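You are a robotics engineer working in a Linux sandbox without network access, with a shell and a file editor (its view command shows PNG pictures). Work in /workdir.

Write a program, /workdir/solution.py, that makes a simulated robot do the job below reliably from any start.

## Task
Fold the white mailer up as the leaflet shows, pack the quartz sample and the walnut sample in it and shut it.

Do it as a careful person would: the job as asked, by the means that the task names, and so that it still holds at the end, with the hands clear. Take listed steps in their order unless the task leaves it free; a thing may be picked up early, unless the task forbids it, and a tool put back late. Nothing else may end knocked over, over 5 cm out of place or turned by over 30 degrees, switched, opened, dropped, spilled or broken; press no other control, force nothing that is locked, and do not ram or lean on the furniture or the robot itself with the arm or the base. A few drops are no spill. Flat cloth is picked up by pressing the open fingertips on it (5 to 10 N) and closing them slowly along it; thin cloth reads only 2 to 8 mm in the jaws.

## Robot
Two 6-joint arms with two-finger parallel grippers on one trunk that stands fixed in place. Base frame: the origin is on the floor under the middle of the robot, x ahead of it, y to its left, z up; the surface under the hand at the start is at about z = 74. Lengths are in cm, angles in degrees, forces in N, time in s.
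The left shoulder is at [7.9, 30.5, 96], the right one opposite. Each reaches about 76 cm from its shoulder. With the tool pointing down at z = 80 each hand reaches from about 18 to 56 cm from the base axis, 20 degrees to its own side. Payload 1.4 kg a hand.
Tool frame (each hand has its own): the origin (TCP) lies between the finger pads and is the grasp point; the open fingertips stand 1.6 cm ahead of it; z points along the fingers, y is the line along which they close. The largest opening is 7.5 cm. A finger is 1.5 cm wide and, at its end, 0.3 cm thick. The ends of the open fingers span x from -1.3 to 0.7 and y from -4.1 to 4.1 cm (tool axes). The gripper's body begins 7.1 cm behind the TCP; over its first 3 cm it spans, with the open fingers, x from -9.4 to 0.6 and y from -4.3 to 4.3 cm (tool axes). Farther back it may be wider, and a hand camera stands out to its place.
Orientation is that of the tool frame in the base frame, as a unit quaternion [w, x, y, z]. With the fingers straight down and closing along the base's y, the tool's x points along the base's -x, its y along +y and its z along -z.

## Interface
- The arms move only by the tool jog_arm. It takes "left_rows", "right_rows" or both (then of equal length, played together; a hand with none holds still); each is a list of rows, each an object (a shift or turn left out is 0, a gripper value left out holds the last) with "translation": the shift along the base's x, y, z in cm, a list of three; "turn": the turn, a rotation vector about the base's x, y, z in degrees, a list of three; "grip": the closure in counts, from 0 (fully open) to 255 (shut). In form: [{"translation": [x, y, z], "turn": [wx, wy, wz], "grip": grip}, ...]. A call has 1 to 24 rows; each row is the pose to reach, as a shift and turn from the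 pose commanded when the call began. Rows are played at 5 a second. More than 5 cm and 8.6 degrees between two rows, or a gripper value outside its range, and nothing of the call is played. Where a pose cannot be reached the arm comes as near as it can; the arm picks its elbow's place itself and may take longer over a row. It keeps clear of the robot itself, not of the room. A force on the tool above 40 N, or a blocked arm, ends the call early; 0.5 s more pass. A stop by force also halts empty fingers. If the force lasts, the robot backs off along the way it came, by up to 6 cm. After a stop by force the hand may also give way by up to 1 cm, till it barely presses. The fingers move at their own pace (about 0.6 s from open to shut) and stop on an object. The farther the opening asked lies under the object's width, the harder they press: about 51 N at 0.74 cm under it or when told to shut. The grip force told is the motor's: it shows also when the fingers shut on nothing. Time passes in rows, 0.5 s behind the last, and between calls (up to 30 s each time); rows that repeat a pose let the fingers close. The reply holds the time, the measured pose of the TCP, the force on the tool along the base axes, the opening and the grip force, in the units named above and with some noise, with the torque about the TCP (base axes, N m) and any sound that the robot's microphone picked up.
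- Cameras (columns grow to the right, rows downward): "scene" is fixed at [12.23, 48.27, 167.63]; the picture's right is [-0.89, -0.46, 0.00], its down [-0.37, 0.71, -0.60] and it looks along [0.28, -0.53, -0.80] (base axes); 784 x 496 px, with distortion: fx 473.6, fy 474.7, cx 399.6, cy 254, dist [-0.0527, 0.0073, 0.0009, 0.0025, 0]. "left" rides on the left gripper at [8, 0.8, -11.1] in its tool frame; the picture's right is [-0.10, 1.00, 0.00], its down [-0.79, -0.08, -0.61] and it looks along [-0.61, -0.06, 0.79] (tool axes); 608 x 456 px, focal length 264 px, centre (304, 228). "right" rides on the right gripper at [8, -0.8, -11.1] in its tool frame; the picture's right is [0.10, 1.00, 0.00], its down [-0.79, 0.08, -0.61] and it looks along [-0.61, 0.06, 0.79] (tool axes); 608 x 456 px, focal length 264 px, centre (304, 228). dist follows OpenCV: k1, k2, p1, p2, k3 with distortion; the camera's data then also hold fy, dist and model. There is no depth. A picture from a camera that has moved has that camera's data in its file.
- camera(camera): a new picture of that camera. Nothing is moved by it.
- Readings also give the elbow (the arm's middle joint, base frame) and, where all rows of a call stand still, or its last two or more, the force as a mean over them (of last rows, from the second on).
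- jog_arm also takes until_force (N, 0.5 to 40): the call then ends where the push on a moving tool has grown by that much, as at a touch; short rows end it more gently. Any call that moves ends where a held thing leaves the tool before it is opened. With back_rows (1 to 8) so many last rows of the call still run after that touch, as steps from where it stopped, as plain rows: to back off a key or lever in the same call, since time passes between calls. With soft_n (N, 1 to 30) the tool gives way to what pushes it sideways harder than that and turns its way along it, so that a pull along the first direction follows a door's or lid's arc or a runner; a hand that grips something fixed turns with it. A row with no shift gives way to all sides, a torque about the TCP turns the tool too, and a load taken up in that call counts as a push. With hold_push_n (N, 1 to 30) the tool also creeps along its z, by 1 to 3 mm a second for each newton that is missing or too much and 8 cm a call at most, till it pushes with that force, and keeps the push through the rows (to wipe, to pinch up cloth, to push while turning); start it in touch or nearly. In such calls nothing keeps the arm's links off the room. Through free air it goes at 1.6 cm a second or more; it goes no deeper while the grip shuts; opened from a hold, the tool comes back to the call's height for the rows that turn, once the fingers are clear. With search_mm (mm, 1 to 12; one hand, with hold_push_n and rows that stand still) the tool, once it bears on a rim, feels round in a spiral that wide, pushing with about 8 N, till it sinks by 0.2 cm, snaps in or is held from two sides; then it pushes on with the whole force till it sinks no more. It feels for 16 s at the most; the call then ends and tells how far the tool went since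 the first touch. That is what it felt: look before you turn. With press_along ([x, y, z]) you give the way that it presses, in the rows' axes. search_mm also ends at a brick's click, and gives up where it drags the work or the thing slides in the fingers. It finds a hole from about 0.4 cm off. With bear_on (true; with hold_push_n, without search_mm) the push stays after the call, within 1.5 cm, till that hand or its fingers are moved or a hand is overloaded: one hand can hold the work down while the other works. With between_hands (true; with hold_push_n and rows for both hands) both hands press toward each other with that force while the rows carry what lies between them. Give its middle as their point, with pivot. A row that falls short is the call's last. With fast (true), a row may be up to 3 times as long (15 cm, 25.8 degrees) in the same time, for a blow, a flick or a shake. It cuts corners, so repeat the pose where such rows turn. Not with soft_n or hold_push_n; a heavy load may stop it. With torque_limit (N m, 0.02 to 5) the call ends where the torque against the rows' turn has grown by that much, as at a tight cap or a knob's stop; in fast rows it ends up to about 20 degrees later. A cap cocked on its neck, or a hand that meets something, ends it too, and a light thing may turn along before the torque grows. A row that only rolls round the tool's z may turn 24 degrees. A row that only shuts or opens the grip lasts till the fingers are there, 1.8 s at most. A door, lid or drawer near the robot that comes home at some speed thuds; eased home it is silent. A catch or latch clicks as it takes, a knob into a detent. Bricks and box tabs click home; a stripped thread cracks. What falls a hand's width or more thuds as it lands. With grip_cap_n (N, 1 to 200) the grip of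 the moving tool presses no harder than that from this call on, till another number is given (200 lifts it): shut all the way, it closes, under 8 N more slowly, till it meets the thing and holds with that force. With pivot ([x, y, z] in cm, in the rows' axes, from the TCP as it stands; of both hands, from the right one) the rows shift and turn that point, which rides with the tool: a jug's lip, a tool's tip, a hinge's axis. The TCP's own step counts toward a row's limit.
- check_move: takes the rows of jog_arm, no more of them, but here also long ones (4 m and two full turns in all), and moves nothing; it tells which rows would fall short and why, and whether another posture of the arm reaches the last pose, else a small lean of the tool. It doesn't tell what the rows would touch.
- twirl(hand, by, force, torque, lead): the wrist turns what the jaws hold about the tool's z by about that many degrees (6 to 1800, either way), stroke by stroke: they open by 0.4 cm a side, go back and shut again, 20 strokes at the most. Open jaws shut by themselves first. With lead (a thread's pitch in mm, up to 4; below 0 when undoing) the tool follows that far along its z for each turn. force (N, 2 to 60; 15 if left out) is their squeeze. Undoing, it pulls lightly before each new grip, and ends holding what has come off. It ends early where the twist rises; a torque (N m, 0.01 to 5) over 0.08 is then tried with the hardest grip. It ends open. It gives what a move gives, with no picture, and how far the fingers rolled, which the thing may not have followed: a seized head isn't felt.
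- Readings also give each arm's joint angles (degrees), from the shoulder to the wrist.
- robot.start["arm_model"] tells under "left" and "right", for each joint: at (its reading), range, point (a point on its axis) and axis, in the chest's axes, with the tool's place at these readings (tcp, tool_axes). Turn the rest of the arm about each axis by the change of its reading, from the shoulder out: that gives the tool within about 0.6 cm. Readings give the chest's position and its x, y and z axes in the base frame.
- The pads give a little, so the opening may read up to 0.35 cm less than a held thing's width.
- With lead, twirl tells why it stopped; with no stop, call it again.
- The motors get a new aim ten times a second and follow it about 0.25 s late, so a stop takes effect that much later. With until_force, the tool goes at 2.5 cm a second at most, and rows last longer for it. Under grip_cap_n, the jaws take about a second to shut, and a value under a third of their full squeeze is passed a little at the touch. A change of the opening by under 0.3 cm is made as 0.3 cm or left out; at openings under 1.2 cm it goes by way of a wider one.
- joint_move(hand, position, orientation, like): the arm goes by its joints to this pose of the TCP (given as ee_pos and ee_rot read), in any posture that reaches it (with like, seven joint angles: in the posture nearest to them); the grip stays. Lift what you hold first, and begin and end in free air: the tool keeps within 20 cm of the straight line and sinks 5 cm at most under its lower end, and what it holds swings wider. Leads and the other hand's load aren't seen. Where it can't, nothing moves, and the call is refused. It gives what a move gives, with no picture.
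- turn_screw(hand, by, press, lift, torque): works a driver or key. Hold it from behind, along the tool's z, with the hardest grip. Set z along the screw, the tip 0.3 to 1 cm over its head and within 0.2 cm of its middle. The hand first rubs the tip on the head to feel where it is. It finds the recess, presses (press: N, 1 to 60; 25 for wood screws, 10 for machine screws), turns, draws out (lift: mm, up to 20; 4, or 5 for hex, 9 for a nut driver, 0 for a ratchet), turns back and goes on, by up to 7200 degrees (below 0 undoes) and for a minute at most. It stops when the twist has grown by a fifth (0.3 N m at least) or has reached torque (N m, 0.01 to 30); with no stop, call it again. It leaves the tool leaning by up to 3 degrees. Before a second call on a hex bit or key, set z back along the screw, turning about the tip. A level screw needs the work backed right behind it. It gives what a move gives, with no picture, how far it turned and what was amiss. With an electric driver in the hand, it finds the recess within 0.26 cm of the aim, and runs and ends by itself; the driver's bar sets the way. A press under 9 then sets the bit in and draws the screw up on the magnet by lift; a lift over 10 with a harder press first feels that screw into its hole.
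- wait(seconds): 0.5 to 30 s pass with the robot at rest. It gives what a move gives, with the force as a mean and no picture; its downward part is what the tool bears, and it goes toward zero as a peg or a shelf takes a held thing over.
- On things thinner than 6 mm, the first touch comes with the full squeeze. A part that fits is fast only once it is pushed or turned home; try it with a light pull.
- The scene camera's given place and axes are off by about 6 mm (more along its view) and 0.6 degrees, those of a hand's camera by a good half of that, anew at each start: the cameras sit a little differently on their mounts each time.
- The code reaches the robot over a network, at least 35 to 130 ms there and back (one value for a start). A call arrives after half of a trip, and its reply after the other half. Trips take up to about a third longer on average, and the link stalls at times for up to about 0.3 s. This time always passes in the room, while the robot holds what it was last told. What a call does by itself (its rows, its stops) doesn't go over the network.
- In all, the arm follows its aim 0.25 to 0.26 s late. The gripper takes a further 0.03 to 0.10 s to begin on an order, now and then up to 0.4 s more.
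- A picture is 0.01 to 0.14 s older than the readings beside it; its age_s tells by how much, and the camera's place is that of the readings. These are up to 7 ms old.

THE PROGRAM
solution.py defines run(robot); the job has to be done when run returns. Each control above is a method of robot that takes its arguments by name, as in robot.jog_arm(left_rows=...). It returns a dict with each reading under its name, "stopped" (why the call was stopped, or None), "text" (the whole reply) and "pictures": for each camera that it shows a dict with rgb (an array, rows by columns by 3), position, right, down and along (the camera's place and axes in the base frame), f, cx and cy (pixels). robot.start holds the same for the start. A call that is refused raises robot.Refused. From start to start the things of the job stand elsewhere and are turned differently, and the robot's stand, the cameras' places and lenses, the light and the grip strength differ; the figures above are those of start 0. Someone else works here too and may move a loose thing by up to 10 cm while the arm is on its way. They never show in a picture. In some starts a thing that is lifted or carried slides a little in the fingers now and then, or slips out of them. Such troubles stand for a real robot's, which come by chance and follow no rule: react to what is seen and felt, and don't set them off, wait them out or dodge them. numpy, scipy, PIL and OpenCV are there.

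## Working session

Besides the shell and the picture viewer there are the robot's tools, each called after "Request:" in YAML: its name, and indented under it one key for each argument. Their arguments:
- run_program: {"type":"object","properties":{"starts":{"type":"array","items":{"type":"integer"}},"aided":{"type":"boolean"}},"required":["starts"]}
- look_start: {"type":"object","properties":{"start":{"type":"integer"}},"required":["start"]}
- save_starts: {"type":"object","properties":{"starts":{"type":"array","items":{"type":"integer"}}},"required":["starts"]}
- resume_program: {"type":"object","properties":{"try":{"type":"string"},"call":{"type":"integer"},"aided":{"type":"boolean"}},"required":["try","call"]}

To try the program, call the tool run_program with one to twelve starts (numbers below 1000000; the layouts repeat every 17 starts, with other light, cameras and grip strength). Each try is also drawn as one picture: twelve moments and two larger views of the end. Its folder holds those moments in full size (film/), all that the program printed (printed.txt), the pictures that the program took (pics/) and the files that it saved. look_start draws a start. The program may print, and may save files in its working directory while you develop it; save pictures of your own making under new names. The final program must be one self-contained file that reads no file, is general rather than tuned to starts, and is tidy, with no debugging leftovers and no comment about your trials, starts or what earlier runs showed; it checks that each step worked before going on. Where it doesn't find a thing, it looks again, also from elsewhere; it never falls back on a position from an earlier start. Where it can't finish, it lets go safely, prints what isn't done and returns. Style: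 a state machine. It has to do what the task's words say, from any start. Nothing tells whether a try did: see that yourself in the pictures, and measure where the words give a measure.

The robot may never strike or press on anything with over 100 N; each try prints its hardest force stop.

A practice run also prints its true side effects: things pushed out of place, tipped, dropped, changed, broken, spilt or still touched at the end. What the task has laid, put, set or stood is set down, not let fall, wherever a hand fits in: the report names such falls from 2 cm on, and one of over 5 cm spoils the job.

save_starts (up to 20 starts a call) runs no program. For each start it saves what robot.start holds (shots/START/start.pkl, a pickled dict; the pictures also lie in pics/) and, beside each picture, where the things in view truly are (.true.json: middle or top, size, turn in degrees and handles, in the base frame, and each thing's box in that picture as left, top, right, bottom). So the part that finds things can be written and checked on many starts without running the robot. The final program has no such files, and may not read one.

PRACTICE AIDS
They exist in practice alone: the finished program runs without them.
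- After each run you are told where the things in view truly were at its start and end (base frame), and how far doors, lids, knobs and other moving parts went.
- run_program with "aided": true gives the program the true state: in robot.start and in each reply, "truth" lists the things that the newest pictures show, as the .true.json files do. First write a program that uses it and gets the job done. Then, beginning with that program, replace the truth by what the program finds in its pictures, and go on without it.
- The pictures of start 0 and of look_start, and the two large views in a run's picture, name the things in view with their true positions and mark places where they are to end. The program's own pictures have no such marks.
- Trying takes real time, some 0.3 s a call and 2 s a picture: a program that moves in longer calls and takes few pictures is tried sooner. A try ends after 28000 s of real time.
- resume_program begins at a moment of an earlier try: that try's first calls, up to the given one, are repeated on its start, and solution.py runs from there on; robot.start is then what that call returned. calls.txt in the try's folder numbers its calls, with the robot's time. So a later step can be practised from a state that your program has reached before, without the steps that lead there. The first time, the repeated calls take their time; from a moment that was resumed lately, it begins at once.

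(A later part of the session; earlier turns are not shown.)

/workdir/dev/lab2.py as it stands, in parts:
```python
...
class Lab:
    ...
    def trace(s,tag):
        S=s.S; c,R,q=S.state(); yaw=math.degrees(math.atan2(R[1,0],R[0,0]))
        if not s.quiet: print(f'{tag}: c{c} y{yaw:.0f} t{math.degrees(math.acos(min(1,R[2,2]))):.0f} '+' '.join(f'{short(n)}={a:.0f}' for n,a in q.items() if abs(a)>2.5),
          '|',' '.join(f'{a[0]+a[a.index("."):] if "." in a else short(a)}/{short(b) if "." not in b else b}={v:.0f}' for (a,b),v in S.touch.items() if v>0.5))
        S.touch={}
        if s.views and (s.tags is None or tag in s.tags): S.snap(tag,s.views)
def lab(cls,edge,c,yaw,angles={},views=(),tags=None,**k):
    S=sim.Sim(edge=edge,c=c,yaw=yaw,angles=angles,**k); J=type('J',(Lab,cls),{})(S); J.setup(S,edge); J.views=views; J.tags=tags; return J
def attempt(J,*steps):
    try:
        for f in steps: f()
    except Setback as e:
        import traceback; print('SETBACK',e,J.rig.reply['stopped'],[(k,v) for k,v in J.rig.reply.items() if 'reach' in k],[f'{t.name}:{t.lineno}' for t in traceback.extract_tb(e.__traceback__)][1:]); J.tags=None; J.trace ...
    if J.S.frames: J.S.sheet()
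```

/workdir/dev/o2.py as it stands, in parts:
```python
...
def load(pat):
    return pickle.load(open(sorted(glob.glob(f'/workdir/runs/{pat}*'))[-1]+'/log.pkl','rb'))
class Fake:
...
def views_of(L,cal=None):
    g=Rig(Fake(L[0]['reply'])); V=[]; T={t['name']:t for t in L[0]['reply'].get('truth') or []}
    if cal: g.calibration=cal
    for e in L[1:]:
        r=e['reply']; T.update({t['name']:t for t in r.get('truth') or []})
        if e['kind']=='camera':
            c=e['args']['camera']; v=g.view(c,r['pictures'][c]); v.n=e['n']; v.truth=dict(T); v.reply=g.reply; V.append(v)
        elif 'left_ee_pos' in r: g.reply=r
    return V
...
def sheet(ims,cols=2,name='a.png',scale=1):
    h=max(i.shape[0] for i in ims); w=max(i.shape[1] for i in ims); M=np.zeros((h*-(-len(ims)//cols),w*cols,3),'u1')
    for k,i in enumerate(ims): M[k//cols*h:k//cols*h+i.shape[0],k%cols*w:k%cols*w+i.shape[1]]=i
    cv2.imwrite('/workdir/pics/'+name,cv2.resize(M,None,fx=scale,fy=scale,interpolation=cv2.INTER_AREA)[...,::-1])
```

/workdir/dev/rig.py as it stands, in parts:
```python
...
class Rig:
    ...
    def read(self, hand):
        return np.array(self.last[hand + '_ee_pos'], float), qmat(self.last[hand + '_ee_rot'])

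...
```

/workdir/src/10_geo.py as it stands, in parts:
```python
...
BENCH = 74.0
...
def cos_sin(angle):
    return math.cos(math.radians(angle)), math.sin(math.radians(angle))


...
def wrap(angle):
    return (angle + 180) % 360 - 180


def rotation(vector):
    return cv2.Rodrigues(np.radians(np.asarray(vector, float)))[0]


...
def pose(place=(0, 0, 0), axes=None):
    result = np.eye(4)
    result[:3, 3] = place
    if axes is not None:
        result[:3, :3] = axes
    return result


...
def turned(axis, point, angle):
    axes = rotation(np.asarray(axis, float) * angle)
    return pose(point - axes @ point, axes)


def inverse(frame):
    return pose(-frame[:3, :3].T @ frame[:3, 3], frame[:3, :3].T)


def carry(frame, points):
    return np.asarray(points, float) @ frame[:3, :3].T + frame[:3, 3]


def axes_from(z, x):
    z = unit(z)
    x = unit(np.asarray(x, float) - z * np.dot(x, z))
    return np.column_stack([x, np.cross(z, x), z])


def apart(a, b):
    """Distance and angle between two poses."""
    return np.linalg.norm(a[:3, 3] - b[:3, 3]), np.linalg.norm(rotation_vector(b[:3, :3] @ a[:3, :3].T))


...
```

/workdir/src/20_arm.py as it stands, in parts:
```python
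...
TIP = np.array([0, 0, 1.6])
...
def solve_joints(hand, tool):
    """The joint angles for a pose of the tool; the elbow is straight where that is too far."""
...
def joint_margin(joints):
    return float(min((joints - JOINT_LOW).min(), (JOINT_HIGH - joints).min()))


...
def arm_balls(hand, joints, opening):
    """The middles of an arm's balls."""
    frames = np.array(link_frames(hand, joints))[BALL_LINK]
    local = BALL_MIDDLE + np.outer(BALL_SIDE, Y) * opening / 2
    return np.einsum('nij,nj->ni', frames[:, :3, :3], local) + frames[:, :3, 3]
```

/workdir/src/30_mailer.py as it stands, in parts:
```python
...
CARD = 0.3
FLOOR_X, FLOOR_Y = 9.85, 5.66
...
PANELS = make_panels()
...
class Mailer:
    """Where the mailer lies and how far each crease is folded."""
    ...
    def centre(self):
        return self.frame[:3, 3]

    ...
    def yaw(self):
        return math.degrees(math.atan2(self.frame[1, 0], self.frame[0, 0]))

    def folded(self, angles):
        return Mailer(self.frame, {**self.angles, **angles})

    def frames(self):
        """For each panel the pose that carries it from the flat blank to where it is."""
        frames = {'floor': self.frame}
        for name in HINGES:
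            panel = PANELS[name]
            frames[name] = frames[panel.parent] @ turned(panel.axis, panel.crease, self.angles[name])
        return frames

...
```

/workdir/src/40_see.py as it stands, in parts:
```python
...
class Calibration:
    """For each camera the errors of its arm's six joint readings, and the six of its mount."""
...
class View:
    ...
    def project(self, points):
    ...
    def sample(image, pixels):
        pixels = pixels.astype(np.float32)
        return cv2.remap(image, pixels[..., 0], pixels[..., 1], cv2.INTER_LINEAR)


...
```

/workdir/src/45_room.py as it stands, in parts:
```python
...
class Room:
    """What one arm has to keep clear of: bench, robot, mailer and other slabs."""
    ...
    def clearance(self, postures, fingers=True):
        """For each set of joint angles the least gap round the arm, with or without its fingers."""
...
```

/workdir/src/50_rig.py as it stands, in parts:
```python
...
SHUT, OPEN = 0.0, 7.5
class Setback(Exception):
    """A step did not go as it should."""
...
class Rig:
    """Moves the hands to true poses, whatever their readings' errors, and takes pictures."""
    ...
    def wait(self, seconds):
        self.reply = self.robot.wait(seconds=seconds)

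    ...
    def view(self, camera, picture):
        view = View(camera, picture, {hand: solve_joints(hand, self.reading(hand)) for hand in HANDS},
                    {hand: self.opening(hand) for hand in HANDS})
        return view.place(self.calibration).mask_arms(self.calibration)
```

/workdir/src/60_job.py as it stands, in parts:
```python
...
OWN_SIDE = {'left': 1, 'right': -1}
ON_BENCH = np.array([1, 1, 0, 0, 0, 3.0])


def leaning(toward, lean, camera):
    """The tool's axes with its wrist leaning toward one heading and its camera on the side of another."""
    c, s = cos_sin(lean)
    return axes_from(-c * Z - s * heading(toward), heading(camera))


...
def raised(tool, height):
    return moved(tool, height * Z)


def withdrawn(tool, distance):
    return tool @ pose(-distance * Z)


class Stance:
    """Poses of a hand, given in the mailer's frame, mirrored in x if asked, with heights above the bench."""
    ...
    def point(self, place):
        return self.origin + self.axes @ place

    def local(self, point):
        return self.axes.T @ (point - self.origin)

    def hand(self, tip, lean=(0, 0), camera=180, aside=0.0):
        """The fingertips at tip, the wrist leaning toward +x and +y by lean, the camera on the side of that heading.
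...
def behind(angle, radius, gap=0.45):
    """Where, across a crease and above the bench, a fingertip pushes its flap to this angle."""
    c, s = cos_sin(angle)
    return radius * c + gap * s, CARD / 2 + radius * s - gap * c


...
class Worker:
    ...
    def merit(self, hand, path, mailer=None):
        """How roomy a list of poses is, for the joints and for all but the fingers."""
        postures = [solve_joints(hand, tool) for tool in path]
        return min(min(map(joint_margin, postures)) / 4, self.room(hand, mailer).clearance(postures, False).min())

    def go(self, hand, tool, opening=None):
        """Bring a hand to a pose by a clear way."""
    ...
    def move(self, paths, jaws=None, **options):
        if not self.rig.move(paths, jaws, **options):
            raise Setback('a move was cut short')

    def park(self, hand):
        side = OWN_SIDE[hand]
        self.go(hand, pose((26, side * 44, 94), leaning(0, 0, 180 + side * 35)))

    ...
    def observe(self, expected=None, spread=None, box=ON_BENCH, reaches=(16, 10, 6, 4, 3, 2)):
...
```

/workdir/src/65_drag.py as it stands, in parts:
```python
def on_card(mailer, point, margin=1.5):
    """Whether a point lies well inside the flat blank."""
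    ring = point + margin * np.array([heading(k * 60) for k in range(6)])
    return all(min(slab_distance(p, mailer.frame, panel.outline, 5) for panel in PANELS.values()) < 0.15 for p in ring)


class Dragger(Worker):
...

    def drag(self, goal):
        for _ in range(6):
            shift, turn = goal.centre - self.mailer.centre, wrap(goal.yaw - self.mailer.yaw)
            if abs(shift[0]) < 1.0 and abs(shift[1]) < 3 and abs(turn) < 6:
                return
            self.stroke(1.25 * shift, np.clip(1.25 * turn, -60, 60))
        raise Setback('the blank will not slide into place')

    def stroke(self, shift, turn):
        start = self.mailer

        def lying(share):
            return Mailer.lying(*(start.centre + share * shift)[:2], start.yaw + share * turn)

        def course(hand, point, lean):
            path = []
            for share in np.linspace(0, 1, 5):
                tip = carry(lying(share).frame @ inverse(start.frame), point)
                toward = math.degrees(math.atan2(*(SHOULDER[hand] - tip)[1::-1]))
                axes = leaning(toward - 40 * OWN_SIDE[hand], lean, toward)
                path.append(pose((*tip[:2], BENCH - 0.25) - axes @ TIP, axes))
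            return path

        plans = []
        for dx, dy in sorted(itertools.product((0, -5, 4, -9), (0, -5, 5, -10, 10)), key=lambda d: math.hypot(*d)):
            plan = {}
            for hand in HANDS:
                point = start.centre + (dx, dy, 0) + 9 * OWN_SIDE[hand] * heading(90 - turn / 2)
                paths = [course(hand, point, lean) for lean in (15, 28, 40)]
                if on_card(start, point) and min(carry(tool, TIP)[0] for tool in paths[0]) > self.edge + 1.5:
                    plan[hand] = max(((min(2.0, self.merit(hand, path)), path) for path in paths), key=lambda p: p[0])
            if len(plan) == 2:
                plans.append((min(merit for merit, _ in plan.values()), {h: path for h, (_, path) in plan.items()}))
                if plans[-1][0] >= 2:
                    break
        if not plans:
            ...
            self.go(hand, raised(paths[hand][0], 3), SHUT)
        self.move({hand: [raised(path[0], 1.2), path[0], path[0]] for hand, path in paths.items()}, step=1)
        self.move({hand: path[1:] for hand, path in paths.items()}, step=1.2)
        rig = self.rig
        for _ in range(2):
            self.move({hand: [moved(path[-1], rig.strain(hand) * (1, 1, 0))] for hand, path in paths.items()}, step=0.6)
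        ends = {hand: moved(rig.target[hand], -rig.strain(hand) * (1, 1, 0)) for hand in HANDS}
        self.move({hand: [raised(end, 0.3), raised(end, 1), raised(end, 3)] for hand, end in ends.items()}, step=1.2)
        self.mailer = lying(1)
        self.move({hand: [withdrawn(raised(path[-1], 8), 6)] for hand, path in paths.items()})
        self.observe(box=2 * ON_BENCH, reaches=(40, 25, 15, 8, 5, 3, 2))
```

View /workdir/runs/026_start11/film.png

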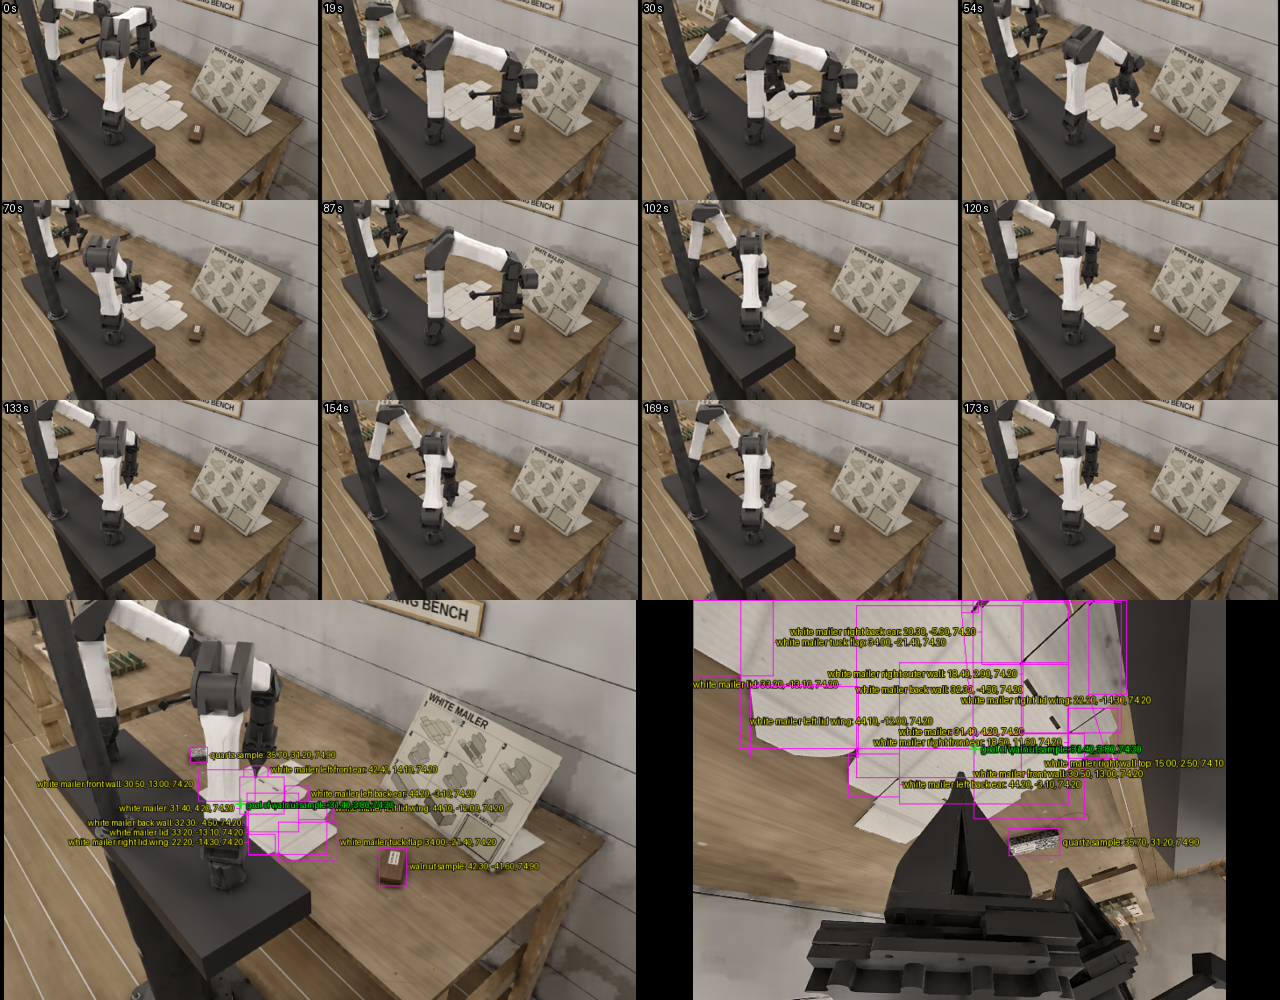

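```bash
cd /workdir
cat > /tmp/m1.py <<'E'
exec(open('/workdir/dev/lab2.py').read())
far=arm_balls('left',solve_joints('left',pose((26,44,94),leaning(0,0,215))),0); farR=arm_balls('right',solve_joints('right',pose((26,-44,94),leaning(0,0,145))),0)
def mer(hand,path,op=0):
    P=[solve_joints(hand,t) for t in path]; R=Room(hand,op,far if hand=='right' else farR,None,[])
    return min(map(joint_margin,P)), R.clearance(P,False).min()
def wall(at,y,z,a,X0=3.2,r=3,cam=-1):
    c,s=cos_sin(a); R=axes_from(at.axes@[0,c,-s],at.axes@[cam,0,0]); return pose(at.point((X0,y-r*c,z+r*s))-R@TIP,R)
for cx in (30,35,40,44):
  for cy in (-15,-10,-4,4):
    at=Stance(Mailer.lying(cx,cy,0)); o=f'{cx} {cy}: '
    sw=[wall(at,5.66-11.32*cos_sin(t)[0],.15+11.32*cos_sin(t)[1],max(t,20)+3) for t in range(0,101,10)]
    o+='swing %3.0f %4.1f '%mer('right',sw)
    o+='rot %3.0f %4.1f '%mer('right',[wall(at,-5.66,.15,a) for a in (22,60,105)])
    for cam in (180,0):
        o+=f'| pin %3.0f %4.1f '%mer('left',[at.hand((3.2,7.3,0),(0,48),cam)])
        o+='pushB %3.0f %4.1f '%mer('left',[at.hand((3.2,5.66+behind(a,4.8)[0],behind(a,4.8)[1]),(0,l),cam) for a,l in ((55,66),(100,50),(160,20))])
        o+='pushF %3.0f %4.1f '%mer('right',[at.hand((3.2,-5.66-behind(a,4.8)[0],behind(a,4.8)[1]),(0,-l),cam) for a,l in ((55,60),(100,50),(160,25))])
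    print(o)
E
python /tmp/m1.py
```

```text
30 -15: swing  12  0.9 rot  26  0.6 | pin  52  2.9 pushB  37  3.6 pushF  32  4.6 | pin  -4  2.9 pushB  -2  3.6 pushF -46  4.6 
30 -10: swing   4  0.9 rot  22  0.6 | pin  49  2.9 pushB  32  3.6 pushF  29  4.6 | pin -10  2.9 pushB  -7  3.6 pushF -59  4.6 
30 -4: swing -18  0.9 rot  20  0.6 | pin  45  2.9 pushB  26  3.6 pushF  28  4.6 | pin -21  2.9 pushB -19  3.6 pushF -55  4.6 
30 4: swing -16  0.9 rot  21  0.6 | pin  41  2.9 pushB  22  3.6 pushF  32  4.6 | pin -43  2.9 pushB -58  3.6 pushF -22  4.6 
35 -15: swing   5  0.9 rot  25  0.6 | pin  50  2.9 pushB  28  3.6 pushF  31  4.6 | pin -10  2.9 pushB  -7  3.6 pushF -49  4.6 
35 -10: swing  -8  0.9 rot  21  0.6 | pin  47  2.9 pushB  30  3.6 pushF  29  4.6 | pin -16  2.9 pushB -13  3.6 pushF -59  4.6 
35 -4: swing -16  0.9 rot  20  0.6 | pin  44  2.9 pushB  25  3.6 pushF  28  4.6 | pin -27  2.9 pushB -25  3.6 pushF -56  4.6 
35 4: swing -15  0.9 rot  11  0.6 | pin  41  2.9 pushB  22  3.6 pushF  31  4.6 | pin -46  2.9 pushB -59  3.6 pushF -28  4.6 
40 -15: swing -15  0.9 rot  20  0.6 | pin  48  2.9 pushB -10  3.6 pushF  27  4.6 | pin -14  2.9 pushB -11  3.6 pushF -51  4.6 
40 -10: swing -15  0.9 rot  21  0.6 | pin  46  2.9 pushB  24  3.6 pushF  29  4.6 | pin -21  2.9 pushB -17  3.6 pushF -60  4.6 
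40 -4: swing -14  0.9 rot  18  0.6 | pin  43  2.9 pushB  25  3.6 pushF  28  4.6 | pin -31  2.9 pushB -29  3.6 pushF -57  4.6 
40 4: swing -14  0.9 rot -10  0.6 | pin  40  2.9 pushB  22  3.6 pushF  30  4.6 | pin -49  2.9 pushB -59  3.6 pushF -32  4.6 
44 -15: swing -13  0.9 rot  11  0.6 | pin  42  2.9 pushB -10  3.6 pushF  19  4.6 | pin -17  2.9 pushB -15  3.6 pushF -52  4.6 
44 -10: swing -13  0.9 rot  18  0.6 | pin  45  2.9 pushB -10  3.6 pushF  28  4.6 | pin -24  2.9 pushB -21  3.6 pushF -60  4.6 
44 -4: swing -13  0.9 rot -10  0.6 | pin  42  2.9 pushB  22  3.6 pushF  28  4.6 | pin -34  2.9 pushB -32  3.6 pushF -57  4.6 
44 4: swing -13  0.9 rot -10  0.6 | pin  40  2.9 pushB  22  3.6 pushF  30  4.6 | pin -50  2.9 pushB -60  3.6 pushF -35  4.6 
```

```bash
cd /workdir && cat > /tmp/m2.py <<'E'
exec(open('/tmp/m1.py').read().split('for cx in')[0])
for cx in (31,35,40,44):
  for cy in (-20,-15,-10):
    o=f'{cx} {cy}: '
    for yaw in (0,15,30):
      at=Stance(Mailer.lying(cx,cy,yaw)); o+=f' | y{yaw} '
      for X0 in (0,3):
        o+=' X%d:'%X0+' '.join('%3.0f'%mer('right',[wall(at,5.66-11.32*cos_sin(t)[0],.15+11.32*cos_sin(t)[1],max(t,20)+3,X0) for t in range(0,T+1,10)])[0] for T in (70,80,90))
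      o+=' K%3.0f'%mer('left',[at.hand((0,5.66+behind(a,4.8)[0],behind(a,4.8)[1]),(0,l),180) for a,l in ((45,72),(100,50),(160,25))])[0]
    print(o)
E
python /tmp/m2.py
```

```text
31 -20:  | y0  X0: 19  19  19 X3: 17  17  17 K 28 | y15  X0:  2   2   2 X3: -1  -1  -1 K  7 | y30  X0:-13 -13 -13 X3:-19 -19 -19 K -3
31 -15:  | y0  X0: 27  27  24 X3: 26  26  22 K 27 | y15  X0: 12  12  12 X3:  8   8   8 K  2 | y30  X0: -7  -7  -7 X3:-12 -12 -12 K-13
31 -10:  | y0  X0: 22  22  21 X3: 22  22  18 K 28 | y15  X0: 23  23  22 X3: 20  20  19 K -2 | y30  X0: -0  -0  -0 X3: -5  -5  -5 K-24
35 -20:  | y0  X0: 16  16  16 X3: 12  12  12 K 30 | y15  X0: -5  -5  -5 X3:-10 -10 -10 K 15 | y30  X0:-33 -33 -33 X3:-38 -38 -38 K  3
35 -15:  | y0  X0: 26  26  21 X3: 25  25  18 K 31 | y15  X0:  5   5   5 X3:  0   0   0 K 11 | y30  X0:-19 -19 -19 X3:-35 -35 -35 K -5
35 -10:  | y0  X0: 22  22  17 X3: 22  22  12 K 26 | y15  X0: 16  16  16 X3: 12  12  12 K  9 | y30  X0:-12 -12 -12 X3:-28 -28 -28 K-13
40 -20:  | y0  X0: 10  10  10 X3:  5   5   5 K-10 | y15  X0:-22 -22 -22 X3:-32 -32 -32 K 24 | y30  X0:-39 -39 -39 X3:-38 -38 -38 K 11
40 -15:  | y0  X0: 25  24  15 X3: 20  20   9 K 29 | y15  X0: -7  -7  -7 X3:-25 -25 -25 K 21 | y30  X0:-36 -36 -36 X3:-35 -35 -35 K  4
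40 -10:  | y0  X0: 22  22   9 X3: 22  17  -0 K 24 | y15  X0:  4   4   4 X3: -4  -4  -4 K 21 | y30  X0:-32 -32 -32 X3:-31 -31 -31 K -1
44 -20:  | y0  X0:  3   3   3 X3: -7  -7  -7 K-10 | y15  X0:-32 -32 -32 X3:-31 -31 -31 K-10 | y30  X0:-39 -39 -39 X3:-38 -38 -38 K 17
44 -15:  | y0  X0: 19  18   7 X3: 13  11 -10 K-10 | y15  X0:-27 -27 -27 X3:-26 -26 -26 K 29 | y30  X0:-36 -36 -36 X3:-35 -35 -35 K 12
44 -10:  | y0  X0: 22  14 -10 X3: 19   4 -10 K 23 | y15  X0:-17 -17 -17 X3:-19 -19 -19 K 30 | y30  X0:-32 -32 -32 X3:-31 -31 -31 K  8
```

```bash
cd /workdir && cat > src/70_walls.py <<'E'
PINCH_X, PINCH_R = 1.5, 3.0
TILT = 16


class WallFolder(Worker):
    """Raises the back and front walls while a side flap points at the robot."""

    def crosswise(self):
        """The stance with x away from the robot, the hand on the lid's side and the one on the front's."""
        lid_left = abs(wrap(self.mailer.yaw)) < 90
        return (Stance(self.mailer, 1), 'left', 'right') if lid_left else (Stance(self.mailer, -1), 'right', 'left')

    @staticmethod
    def on_front(at, angle, crease=(-FLOOR_Y, 0), radius=PINCH_R):
        """The pose of jaws round the front wall, when that stands at this angle to the bench."""
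        c, s = cos_sin(angle)
        return at.hand((PINCH_X, crease[0] - radius * c, crease[1] + CARD / 2 + radius * s), (0, angle - 90))

    def pinch_front(self):
        """Tip the blank over the bench's edge and take the front wall by its faces."""
        at, presser, pincher = self.crosswise()
        pivot = at.local((self.edge, self.mailer.centre[1], BENCH))[0]
        spot = max(pivot - 3.5, -15.5)
        height = (PINCH_X - pivot) * math.tan(math.radians(TILT))

        def jaws(radius):
            tool = at.hand((PINCH_X, -FLOOR_Y - radius, height - 0.6 + (radius - PINCH_R) * 0.2), (0, -76))
            return turned(np.cross(at.axes[:, 0], Z), carry(tool, TIP), TILT) @ tool
        self.go(pincher, jaws(9.5), 4.0)
        depth = (pivot - spot) * math.tan(math.radians(TILT + 4))
        presses = [[at.hand((spot, y, z), (lean, tilt), camera) for z in (1.8, -depth)]
                   for lean in (15, 25, 35, 45) for y in (0, 3) for tilt in (0, 12) for camera in (90, -90)]
        above, down = max(presses, key=lambda path: min(2.5, self.merit(presser, path)))
        self.go(presser, above, SHUT)
        self.move({presser: [down]}, step=0.7, rest=2)
        self.trace('tipped')
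        self.move({pincher: [jaws(PINCH_R)]}, step=1)
        self.move({}, {pincher: SHUT}, rest=3)
        self.trace('pinched')
        self.move({presser: [above, withdrawn(above, 6)]}, step=1.5)
        self.move({pincher: [self.on_front(at, 26)]}, step=1, turn=4)
        self.trace('down')

    def swing_floor(self):
        """Start the back wall's crease: pin that wall to the bench and swing the floor up."""
        at, pinner, pincher = self.crosswise()

        def swung(angle):
            c, s = cos_sin(angle)
            return self.on_front(at, max(angle + 3, 26), (FLOOR_Y * (1 - 2 * c), 2 * FLOOR_Y * s))

        def pin(height):
            return at.hand((PINCH_X, FLOOR_Y + 1.8, height), (0, 45))
        top = next((a for a in (92, 88, 84) if joint_margin(solve_joints(pincher, swung(a))) > 6), 80)
        self.go(pinner, pin(2.5), SHUT)
        self.move({pinner: [pin(-1.0)]}, step=0.8, rest=1)
        self.trace('pinned')
        self.move({pincher: [swung(angle) for angle in np.linspace(0, top, 20)]})
        self.rig.wait(5)
        self.trace(f'swung {top}')
        self.move({pincher: [swung(angle) for angle in np.linspace(top, 50, 8)]})
        self.move({pinner: [pin(0.5), pin(1.5), withdrawn(pin(2), 22)]})
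        self.move({pincher: [swung(angle) for angle in np.linspace(50, 0, 10)]})
        self.observe({'back': 0.55 * top, 'front': 26}, box=HELD)

    def fold_back(self):
        at, pusher, pincher = self.crosswise()

        def push(angle):
            y, z = behind(angle, np.interp(angle, (45, 110), (5.6, 4.6)))
            return at.hand((PINCH_X, FLOOR_Y + y, z), (0, np.interp(angle, (45, 110, 160), (76, 62, 25))))

        def anchor(angle):
            return self.on_front(at, np.interp(angle, (45, 60, 90, 125), (30, 60, 60, 23)), (-FLOOR_Y, -0.3))

        def sweep(start, end):
            angles = np.linspace(start, end, int(abs(end - start) / 6) + 2)
            self.move({pusher: [push(a) for a in angles], pincher: [anchor(a) for a in angles]})
        rest = self.mailer.angles['back']
        self.go(pusher, withdrawn(push(rest - 4), 2), SHUT)
        self.trace('behind')
        last, angle = rest - 4, 148
        for _ in range(3):
            for a in (75, 100, 125):
                if a > last:
                    sweep(last, a)
                    last = a
                    self.trace(f'at {a}')
            sweep(last, angle)
            self.rig.wait(7)
            self.trace(f'held {angle}')
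            last = 75
            self.move({pusher: [push(a) for a in np.linspace(angle, last, 10)]})
            self.observe({'back': 86, 'front': 23}, box=HELD)
            rest = self.mailer.angles['back']
            if rest > 86.5:
                break
            angle += (88.5 - rest) / 0.6
E
python - <<'E'
p='/workdir/src/60_job.py'; s=open(p).read()
s=s.replace("ON_BENCH = np.array([1, 1, 0, 0, 0, 3.0])","ON_BENCH = np.array([1, 1, 0, 0, 0, 3.0])\nHELD = np.array([1, 1, 0.3, 2, 1, 3.0])")
open(p,'w').write(s)
E
cat > /tmp/t1.py <<'E'
exec(open('/workdir/dev/lab2.py').read())
J=lab(WallFolder,23.5,(35.2,-14),0,views=[(180,25,200)],tags=('pinched','swung 92','swung 88','behind','at 75','at 100','at 125','held 148'))
attempt(J,J.pinch_front,J.swing_floor,J.fold_back)
E
time python /tmp/t1.py
```

```text
SETBACK the right hand finds no clear way None [] ['pinch_front:29', 'go:89']
failed: c[ 35.2 -14.   74.2] y-0 t0  | 
real	0m0.469s
user	0m0.617s
sys	0m0.025s
```

```bash
cd /workdir && cat > /tmp/m3.py <<'E'
exec(open('/tmp/m1.py').read().split('for cx in')[0])
for cx,cy in ((31,-15),(35,-14),(44,-11)):
  for yaw in (-8,0,8):
    at=Stance(Mailer.lying(cx,cy,yaw)); o=f'{cx} {cy} {yaw}: '
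    for lean in (76,72,68):
      for radius in (9.5,3):
        tool=at.hand((1.5,-FLOOR_Y-radius,3.3+(radius-3)*.2),(0,-lean)); tool=turned(np.cross(at.axes[:,0],Z),carry(tool,TIP),16)@tool
        o+=' %3.0f %4.1f'%mer('right',[tool],4)
      o+=' |'
    print(o, solve_joints('right',tool))
E
python /tmp/m3.py
```

```text
31 -15 -8:   12  0.7  16  1.2 |  20  0.2  18  1.5 |  27 -0.0  21  1.0 | [-23.2  43.6 112.9  45.1  67.2 -40.5]
31 -15 0:    2  1.2  20  0.6 |  10  2.9  21  2.1 |  17  3.8  23  2.8 | [-20.   49.2 100.7  61.5  65.  -51.2]
31 -15 8:   -8  1.1   8  0.2 |  -1  2.7  18  2.0 |   7  4.1  26  2.8 | [-16.7  55.   88.8  75.5  62.3 -59.9]
35 -14 -8:   13  1.8  14  1.4 |  22  3.4  16  2.1 |  24  4.0  19  2.8 | [-18.5  44.8 107.6  38.3  68.5 -28.7]
35 -14 0:   -0  1.5  17  1.1 |   9  3.2  19  2.1 |  18  4.1  21  2.8 | [-16.2  51.5  93.2  59.1  66.8 -42.8]
35 -14 8:  -13  1.3   5  0.5 |  -4  2.9  16  2.1 |   4  4.1  24  2.8 | [-13.5  58.5  78.9  76.7  64.2 -54.1]
44 -11 -8:   14  2.7  11  1.4 |  17  3.4  15  2.1 |  20  4.1  20  2.8 | [-10.1  51.   92.5  25.6  68.5  -5.5]
44 -11 0:   -5  2.3  13  1.4 |   8  3.4  16  2.1 |  19  4.1  19  2.8 | [ -8.9  59.2  73.4  53.8  68.8 -24.1]
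44 -11 8:  -34  1.9  -6  1.3 | -27  3.5   9  2.1 |  -7  4.1  21  2.8 | [ -7.2  70.3  50.5  80.9  67.2 -40.6]
```

```bash
cd /workdir && sed -i 's/(radius - PINCH_R) \* 0.2), (0, -76))/(radius - PINCH_R) * 0.15), (0, -72))/; s/height - 0.6 +/height - 0.8 +/' src/70_walls.py && sed -i 's/(35.2,-14),0,/(35.2,-14),-5,/' /tmp/t1.py && time python /tmp/t1.py
```

```text
tipped: c[ 33.9 -14.1  78.8] y-6 t24  | l.f-0/o-=5
pinched: c[ 34.4 -13.9  76.6] y-4 t13 front=17 | l.f-0/o-=8 r.f+0/front=29 r.f-0/front=31
down: c[ 34.6 -14.   74.4] y-3 t2 front=23 | l.f-0/o-=5 r.f+0/front=31 r.f-0/front=32
pinned: c[ 34.6 -14.2  74.2] y-3 t1 front=25 | r.f+0/front=33 r.f-0/front=35 l.f-0/back=23
swung 92: c[ 34.8 -11.6  80. ] y2 t50 front=61 back=46 lid=4 be-=6 w-=5 | l.f-0/back=33 r.f+0/front=38 r.f-0/front=47 platform/i-=47
seen: c[ 34.8 -12.8  74.2] y-5 t0 front=25 back=23 be-=3 w-=3 | platform/i-=43 l.f-0/back=30 r.f+0/front=30 r.f-0/front=35 l.f-0/floor=2
SETBACK the left hand finds no clear way None [] ['fold_back:80', 'go:89']
failed: c[ 34.8 -12.8  74.2] y-5 t0 front=25 back=23 be-=3 w-=3 | 
real	0m8.488s
user	0m8.620s
sys	0m0.040s
```

```bash
cd /workdir && cat > /tmp/ortho.py <<'E'
exec(open('/workdir/dev/o2.py').read())
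import json
ims=[]
for k in range(17):
    S=pickle.load(open(f'shots/{k}/start.pkl','rb')); g=Rig(Fake(S)); v=g.view('scene',S['pictures']['scene'])
    xs=np.arange(95,10,-0.5); ys=np.arange(70,-75,-0.5); P=np.stack([*np.meshgrid(xs,ys,indexing='ij'),np.full((len(xs),len(ys)),74.)],-1)
    im=v.sample(v.rgb,v.project(P)[0]).copy()
    for x in (40,60,80): im[int((95-x)*2),::3]=(255,0,0)
    for y in (-60,-40,-20,0,20,40,60): im[::3,int((70-y)*2)]=(255,0,0)
    cv2.putText(im,str(k),(4,14),0,.5,(255,0,255),2); ims.append(im)
    T={}
    for f in glob.glob(f'shots/{k}/pics/*.true.json'):
        d=json.load(open(f)); d=d if isinstance(d,list) else d.get('things',d)
        for t in d: T[t['name']]=t
    print(k,[(n[0],T[n]['centre'][:2],T[n]['yaw']) for n in T if 'sample' in n and 'goal' not in n],[n for n in T if 'mailer' not in n and 'sample' not in n])
sheet(ims,4,scale=1.15)
E
python /tmp/ortho.py
```

```text
0 [('q', [49.8, 19.7], -124.0), ('w', [32.3, -52.7], -122.0)] []
1 [('q', [37.2, 21.2], 24.0), ('w', [33.5, -48.5], -23.0)] []
2 [('q', [28.4, 30.8], 176.0), ('w', [45.6, -16.3], 115.0)] []
3 [('q', [47.6, 28.5], 165.0), ('w', [44.5, -50.4], -176.0)] []
4 [('q', [44.7, 41.6], -149.0), ('w', [47.5, -38.9], -168.0)] []
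5 [('q', [59.3, 19.0], -28.0), ('w', [54.1, -29.7], -100.0)] []
6 [('q', [36.6, 18.6], -48.0), ('w', [50.0, -51.8], 62.0)] []
7 [('q', [38.4, 25.5], 172.0), ('w', [49.9, -42.0], -8.0)] []
8 [('q', [55.4, 28.0], -78.0), ('w', [43.3, -39.7], -2.0)] []
9 [('q', [51.6, 32.4], -130.0), ('w', [49.1, -35.9], 84.0)] []
10 [('q', [33.0, 28.2], 170.0), ('w', [26.2, -50.2], -145.0)] []
11 [('q', [35.7, 31.2], -27.0), ('w', [42.3, -41.6], 35.0)] []
12 [('q', [57.8, 34.8], -142.0), ('w', [37.7, -33.0], -42.0)] []
13 [('q', [48.6, 5.9], -73.0), ('w', [42.7, -53.8], -155.0)] []
14 [('q', [34.7, 11.8], -13.0), ('w', [31.5, -42.5], -55.0)] []
15 [('q', [50.2, 36.2], -170.0), ('w', [46.2, -32.1], -80.0)] []
16 [('q', [33.2, 24.8], -59.0), ('w', [42.0, -31.1], 116.0)] []
```

View /workdir/pics/a.png

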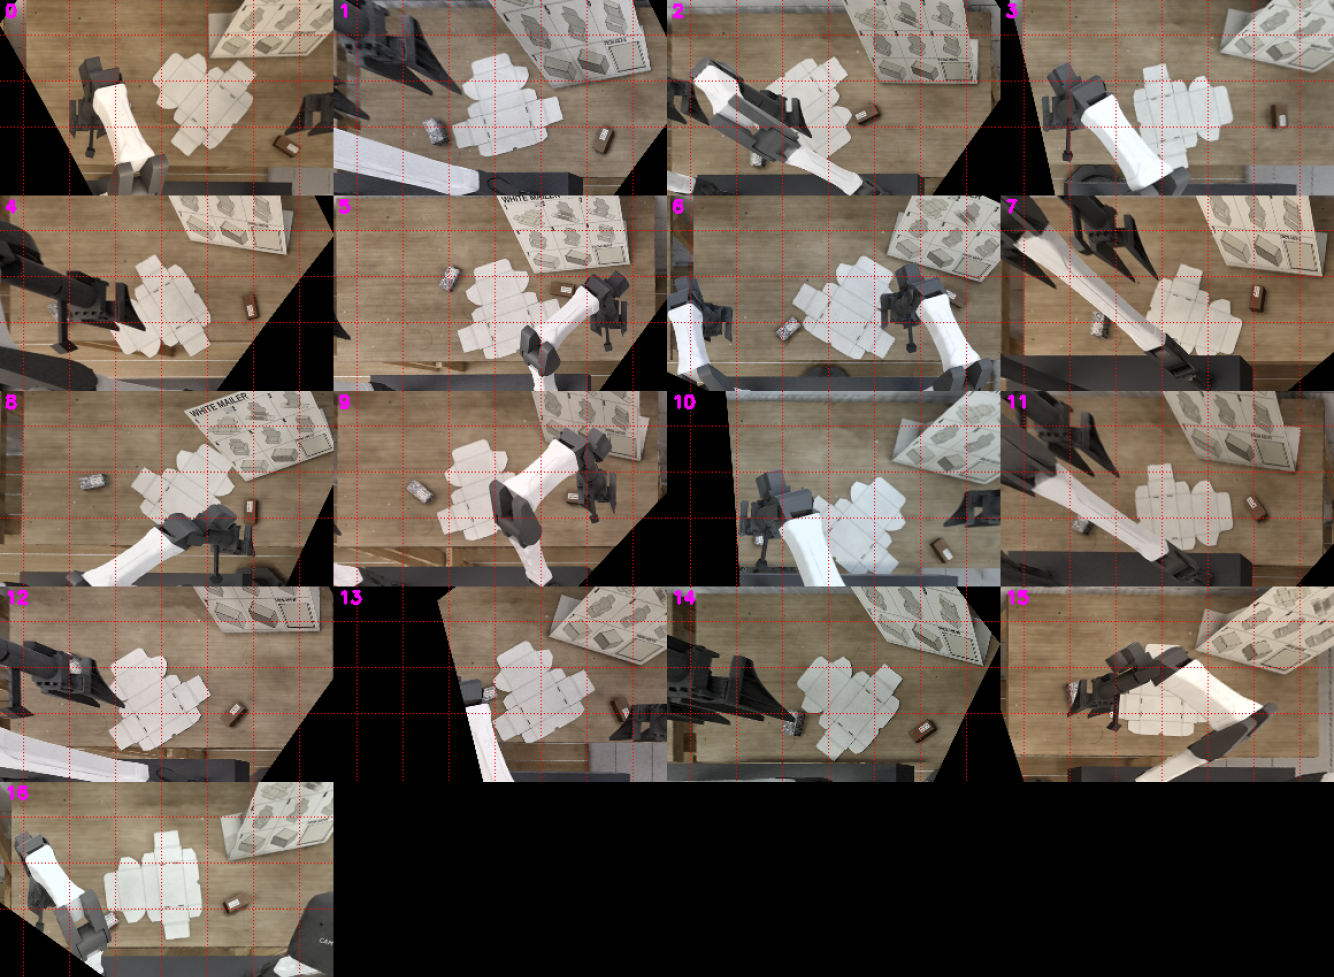

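```bash
cd /workdir && cat > /tmp/col.py <<'E'
exec(open('/workdir/dev/o2.py').read())
L=load('026_start11'); V=views_of(L,Calibration(np.array([[-1.3,-0.8,0.6,-3.1,0.2,1.1,-0.7,-0.2,0,0,-0.1,0.1],[-1.7,-0.1,0.8,0.2,-0.3,1.5,-0.3,0,0.5,0.1,0.1,0.2],[0]*12],float)))
ims=[]
for v in [v for v in V if v.camera!='scene' and v.n>100][:2]:
    im=v.rgb.copy()
    for y in (-10,-8,0,8,10):
        p,d=v.project(np.array([(8.1,y,z) for z in np.linspace(55,80,26)]))
        for q in p[d>2]: cv2.circle(im,tuple(q.astype(int)),1,(255,0,0) if abs(y)==8 else (0,255,0),-1)
    ims.append(im)
sheet(ims,2)
E
python /tmp/col.py
```

```text
(no output)
```

View /workdir/pics/a.png

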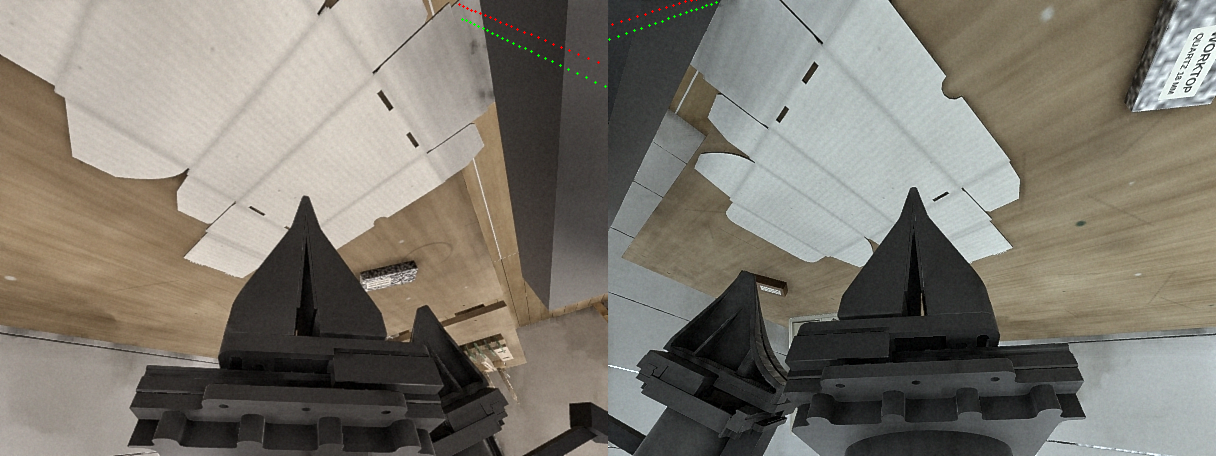

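```bash
cd /workdir
python - <<'E'
p='/workdir/src/30_mailer.py'; s=open(p).read()
s=s.replace('''    def frames(self):''','''    def level(self):
        return Mailer.lying(*self.centre[:2], self.yaw, self.angles)

    def moved(self, motion):
        """The mailer after a motion that is given in its own frame."""
        return Mailer(self.frame @ motion, self.angles)

    def frames(self):''')
open(p,'w').write(s)
p='/workdir/src/60_job.py'; s=open(p).read()
s=s.replace('''    def park(self, hand):''','''    def grip_on(self, hand, panel='front'):
        """For a hand that pinches a panel, the function that gives its pose for each state of the mailer."""
        grip = inverse(self.mailer.frames()[panel]) @ self.rig.tool(hand)
        grip = pose(grip[:3, 3] * (1, 1, 0), axes_from(grip[:3, 2] * (1, 1, 0), grip[:3, 0] * (1, 1, 0)))
        return lambda mailer, angle: mailer.folded({panel: angle}).frames()[panel] @ grip

    def park(self, hand):''')
open(p,'w').write(s)

p='/workdir/src/65_drag.py'; s=open(p).read()
old=s[s.index("    def drag(self, goal):"):s.index("        def course(")]
new='''    def drag(self, goal):
        """Slide the blank to the open middle of the bench, turn it there, and slide it on to the goal."""
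        clearing = np.array([max(38, self.edge + 13), 7, goal.centre[2]])
        for _ in range(10):
            middle, turn = carry(self.mailer.frame, BLANK_MIDDLE), wrap(goal.yaw - self.mailer.yaw)
            shift = carry(goal.frame, BLANK_MIDDLE) - middle
            if abs(goal.centre[0] - self.mailer.centre[0]) < 1 and abs(shift[1]) < 2 and abs(turn) < 5:
                return
            if abs(turn) > 25:
                shift = clearing - middle
                turn = turn if np.linalg.norm(shift) < 8 else 0
            self.stroke(middle, CREEP * shift * min(1.0, 16 / np.linalg.norm(shift)), np.clip(CREEP * turn, -70, 70))
        raise Setback('the blank will not slide into place')

    def stroke(self, middle, shift, turn):
        start = self.mailer

        def motion(share):
            return pose(share * shift) @ turned(Z, middle, share * turn)

'''
s=s.replace(old,new)
s=s.replace("tip = carry(lying(share).frame @ inverse(start.frame), point)","tip = carry(motion(share), point)")
s=s.replace("point = start.centre + (dx, dy, 0)","point = middle + (dx, dy, 0)")
s=s.replace("self.mailer = lying(1)","self.mailer = Mailer(motion(1 / CREEP) @ start.frame)")
s=s.replace("def on_card(","BLANK_MIDDLE = np.array([0, 5.0, 0])\nCREEP = 1.2\n\n\ndef on_card(",1)
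open(p,'w').write(s)

p='/workdir/src/70_walls.py'; s=open(p).read()
old=s[s.index("    @staticmethod\n    def on_front"):s.index("    def pinch_front")]
s=s.replace(old,'')
old=s[s.index("        self.move({pincher: [self.on_front(at, 26)]}"):]
new='''        c, s = cos_sin(LOW)
        self.move({pincher: [at.hand((PINCH_X, -FLOOR_Y - PINCH_R * c, 0.4 + PINCH_R * s), (0, LOW - 90))]}, step=1, turn=4)
        self.observe({'front': LOW}, box=HELD)

    def swing_floor(self):
        """Start the back wall's crease: pin that wall to the bench and swing the floor up."""
        _, pinner, pincher = self.crosswise()
        place = Mailer.lying(max(41.5, self.edge + 11), 11 * OWN_SIDE[pincher], 90 + 90 * OWN_SIDE[pincher])
        self.move({pincher: [self.grip_on(pincher)(place, LOW)]}, step=1.5, turn=4, rest=1)
        self.mailer = place
        self.observe({'front': LOW}, box=HELD)
        grip, place, at = self.grip_on(pincher), self.mailer.level(), self.crosswise()[0]

        def swung(angle):
            return grip(place.moved(turned(X, PANELS['back'].crease, -angle)), max(3, LOW - angle))

        def pin(height):
            return at.hand((PINCH_X, FLOOR_Y + 1.8, height), (0, 45))
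        top = next((a for a in (92, 88, 84) if joint_margin(solve_joints(pincher, swung(a))) > 6), 80)
        self.go(pinner, pin(2.5), SHUT)
        self.move({pinner: [pin(-1.0)]}, step=0.8, rest=1)
        self.trace('pinned')
        self.move({pincher: [swung(angle) for angle in np.linspace(0, top, 22)]})
        self.rig.wait(5)
        self.trace(f'swung {top}')
        self.move({pincher: [swung(angle) for angle in np.linspace(top, 50, 8)]})
        self.move({pinner: [pin(0.5), pin(1.5), withdrawn(pin(2), 22)]})
        self.move({pincher: [swung(angle) for angle in np.linspace(50, 0, 10)]})
        self.observe({'back': 0.55 * top, 'front': LOW}, box=HELD)

    def fold_back(self):
        at, pusher, pincher = self.crosswise()
        grip, place = self.grip_on(pincher), self.mailer.level().moved(pose(-0.3 * Z))

        def push(angle):
            y, z = behind(angle, np.interp(angle, (45, 110), (5.6, 4.6)))
            return at.hand((PINCH_X, FLOOR_Y + y, z), (0, np.interp(angle, (45, 110, 160), (76, 62, 25))))

        def anchor(angle):
            return grip(place, np.interp(angle, (45, 60, 90, 125), (30, 60, 60, 23)))

        def sweep(start, end):
            angles = np.linspace(start, end, int(abs(end - start) / 6) + 2)
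            self.move({pusher: [push(a) for a in angles], pincher: [anchor(a) for a in angles]})
        rest = self.mailer.angles['back']
        self.go(pusher, withdrawn(push(rest - 4), 2), SHUT)
        self.trace('behind')
        last, angle = rest - 4, 148
        for k in range(3):
            for a in (75, 100, 125):
                if a > last and k == 0:
                    sweep(last, a)
                    last = a
                    self.trace(f'at {a}')
            self.move({pusher: [push(a) for a in np.linspace(last, angle, int((angle - last) / 6) + 2)]})
            self.rig.wait(7)
            self.trace(f'held {angle}')
            last = 75
            self.move({pusher: [push(a) for a in np.linspace(angle, last, 10)]})
            self.observe({'back': 86, 'front': 23}, box=HELD)
            rest = self.mailer.angles['back']
            if rest > 86.5:
                break
            angle += (88.5 - rest) / 0.6
'''
s=s.replace(old,new).replace("TILT = 16","TILT = 16\nLOW = 26")
open(p,'w').write(s)
E
cat > src/62_samples.py <<'E'
class Packer(Worker):
    """Moves the samples: first out of the way, later into the box."""

    def sample_grasps(self, frame):
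        """Poses of jaws round a sample, the upright ones first."""
        grasps = []
        for lean, way, flip in itertools.product((0, 15, -15, 30, -30, 45, -45), (0,), (1, -1)):
            c, s = cos_sin(lean)
            axes = axes_from(frame[:3, :3] @ (s, 0, -c), flip * frame[:3, 0])
            grasps.append(pose(carry(frame, (0, 0, -0.5)) - axes @ TIP, axes))
        return grasps

    def move_aside(self, name, hand):
        frame = self.samples.pop(name)
        spots = [pose((max(self.edge + 9, 30), OWN_SIDE[hand] * 50, frame[2, 3]), rotation(Z * yaw))
                 for yaw in range(-180, 180, 30)]
        plans = [(grasp, spot @ inverse(frame) @ grasp, spot) for grasp in self.sample_grasps(frame) for spot in spots
                 if abs(wrap(yaw_of(spot) - yaw_of(frame))) < 100]
        take, leave, spot = max(plans, key=lambda p: min(3, self.merit(hand, [raised(p[0], 4), p[0], p[1]]))
                                - apart(p[0], p[1])[1] / 100 - abs(p[2][1, 0]))
        self.go(hand, raised(take, 4), OPEN)
        self.move({hand: [take]}, step=1.5)
        self.move({}, {hand: SHUT}, rest=3)
        self.trace('taken', [hand])
        self.move({hand: [raised(take, 1), raised(leave, 1), raised(leave, 0.3), leave]}, step=2, rest=1)
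        self.trace('left', [hand])
        self.move({}, {hand: OPEN}, rest=2)
        self.move({hand: [raised(leave, 6)]})
        self.samples[name] = spot
E
cat >> src/10_geo.py <<'E'
def yaw_of(frame):
    return math.degrees(math.atan2(frame[1, 0], frame[0, 0]))


E
sed -i 's/        return math.degrees(math.atan2(self.frame\[1, 0\], self.frame\[0, 0\]))/        return yaw_of(self.frame)/' src/30_mailer.py
cat > /tmp/t1.py <<'E'
exec(open('/workdir/dev/lab2.py').read())
J=lab(WallFolder,23.5,(35.2,14),185,views=[(180,25,200)],tags=('pinched','swung 92','swung 88','swung 84','behind','at 75','at 100','at 125','held 148'))
attempt(J,J.pinch_front,J.swing_floor,J.fold_back)
E
time python /tmp/t1.py
```

```text
tipped: c[33.9 14.1 78.8] y-174 t24  | r.f+0/o+=7
pinched: c[34.5 13.9 76.6] y-176 t13 front=17 | r.f+0/o+=14 l.f-0/front=26 l.f+0/front=26
seen: c[34.6 14.  74.5] y-177 t3 front=22 back=3 | l.f+0/front=34 l.f-0/front=32 r.f+0/o+=6
seen: c[41.5 10.9 74.3] y180 t1 front=24 | l.f+0/front=27 l.f-0/front=27
pinned: c[41.5 11.  74.2] y180 t1 front=25 | l.f+0/front=26 l.f-0/front=26 r.f+0/back=22
swung 88: c[41.6  6.3 79.8] y180 t83 front=11 back=82 | l.f+0/front=31 l.f-0/front=31 r.f+0/back=29
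seen: c[41.5 10.9 74.3] y180 t1 front=24 back=43 | l.f+0/front=31 l.f-0/front=31 r.f+0/back=18
behind: c[41.5 10.9 74.3] y180 t1 front=24 back=43 | l.f+0/front=26 l.f-0/front=27
at 75: c[41.4 10.7 74.2] y180 t0 front=59 back=73 | l.f+0/front=27 l.f-0/front=26 r.f-0/back=5
at 100: c[41.5 10.9 74.2] y180 t0 front=49 back=94 | l.f+0/front=31 l.f-0/front=27 r.f-0/back=9
at 125: c[41.5 11.  74.2] y180 t0 front=23 back=115 | l.f+0/front=26 l.f-0/front=27 r.f-0/back=10
held 148: c[41.5 11.  74.2] y180 t0 front=23 back=131 lid=3 | l.f+0/front=26 l.f-0/front=26 r.f-0/back=16
seen: c[41.5 10.9 74.2] y180 t0 front=23 back=77 | l.f+0/front=26 l.f-0/front=28 r.f-0/back=15
held 167.20275425000807: c[41.5 11.  74.2] y180 t0 front=23 back=133 lid=3 | l.f+0/front=28 l.f-0/front=26 r.f-0/back=32 l.f+1/front=5
seen: c[41.5 10.9 74.2] y180 t0 front=23 back=79 | l.f+0/front=29 l.f+1/front=6 l.f-0/front=28 r.f-0/back=29
SETBACK a move was cut short force [] ['fold_back:90', 'move:96']
failed: c[41.5 11.  74.2] y180 t0 front=23 back=127 lid=3 | l.f+0/front=29 l.f-0/front=28 l.f+1/front=5 r.f-0/back=35
real	0m12.422s
user	0m12.456s
sys	0m0.080s
```

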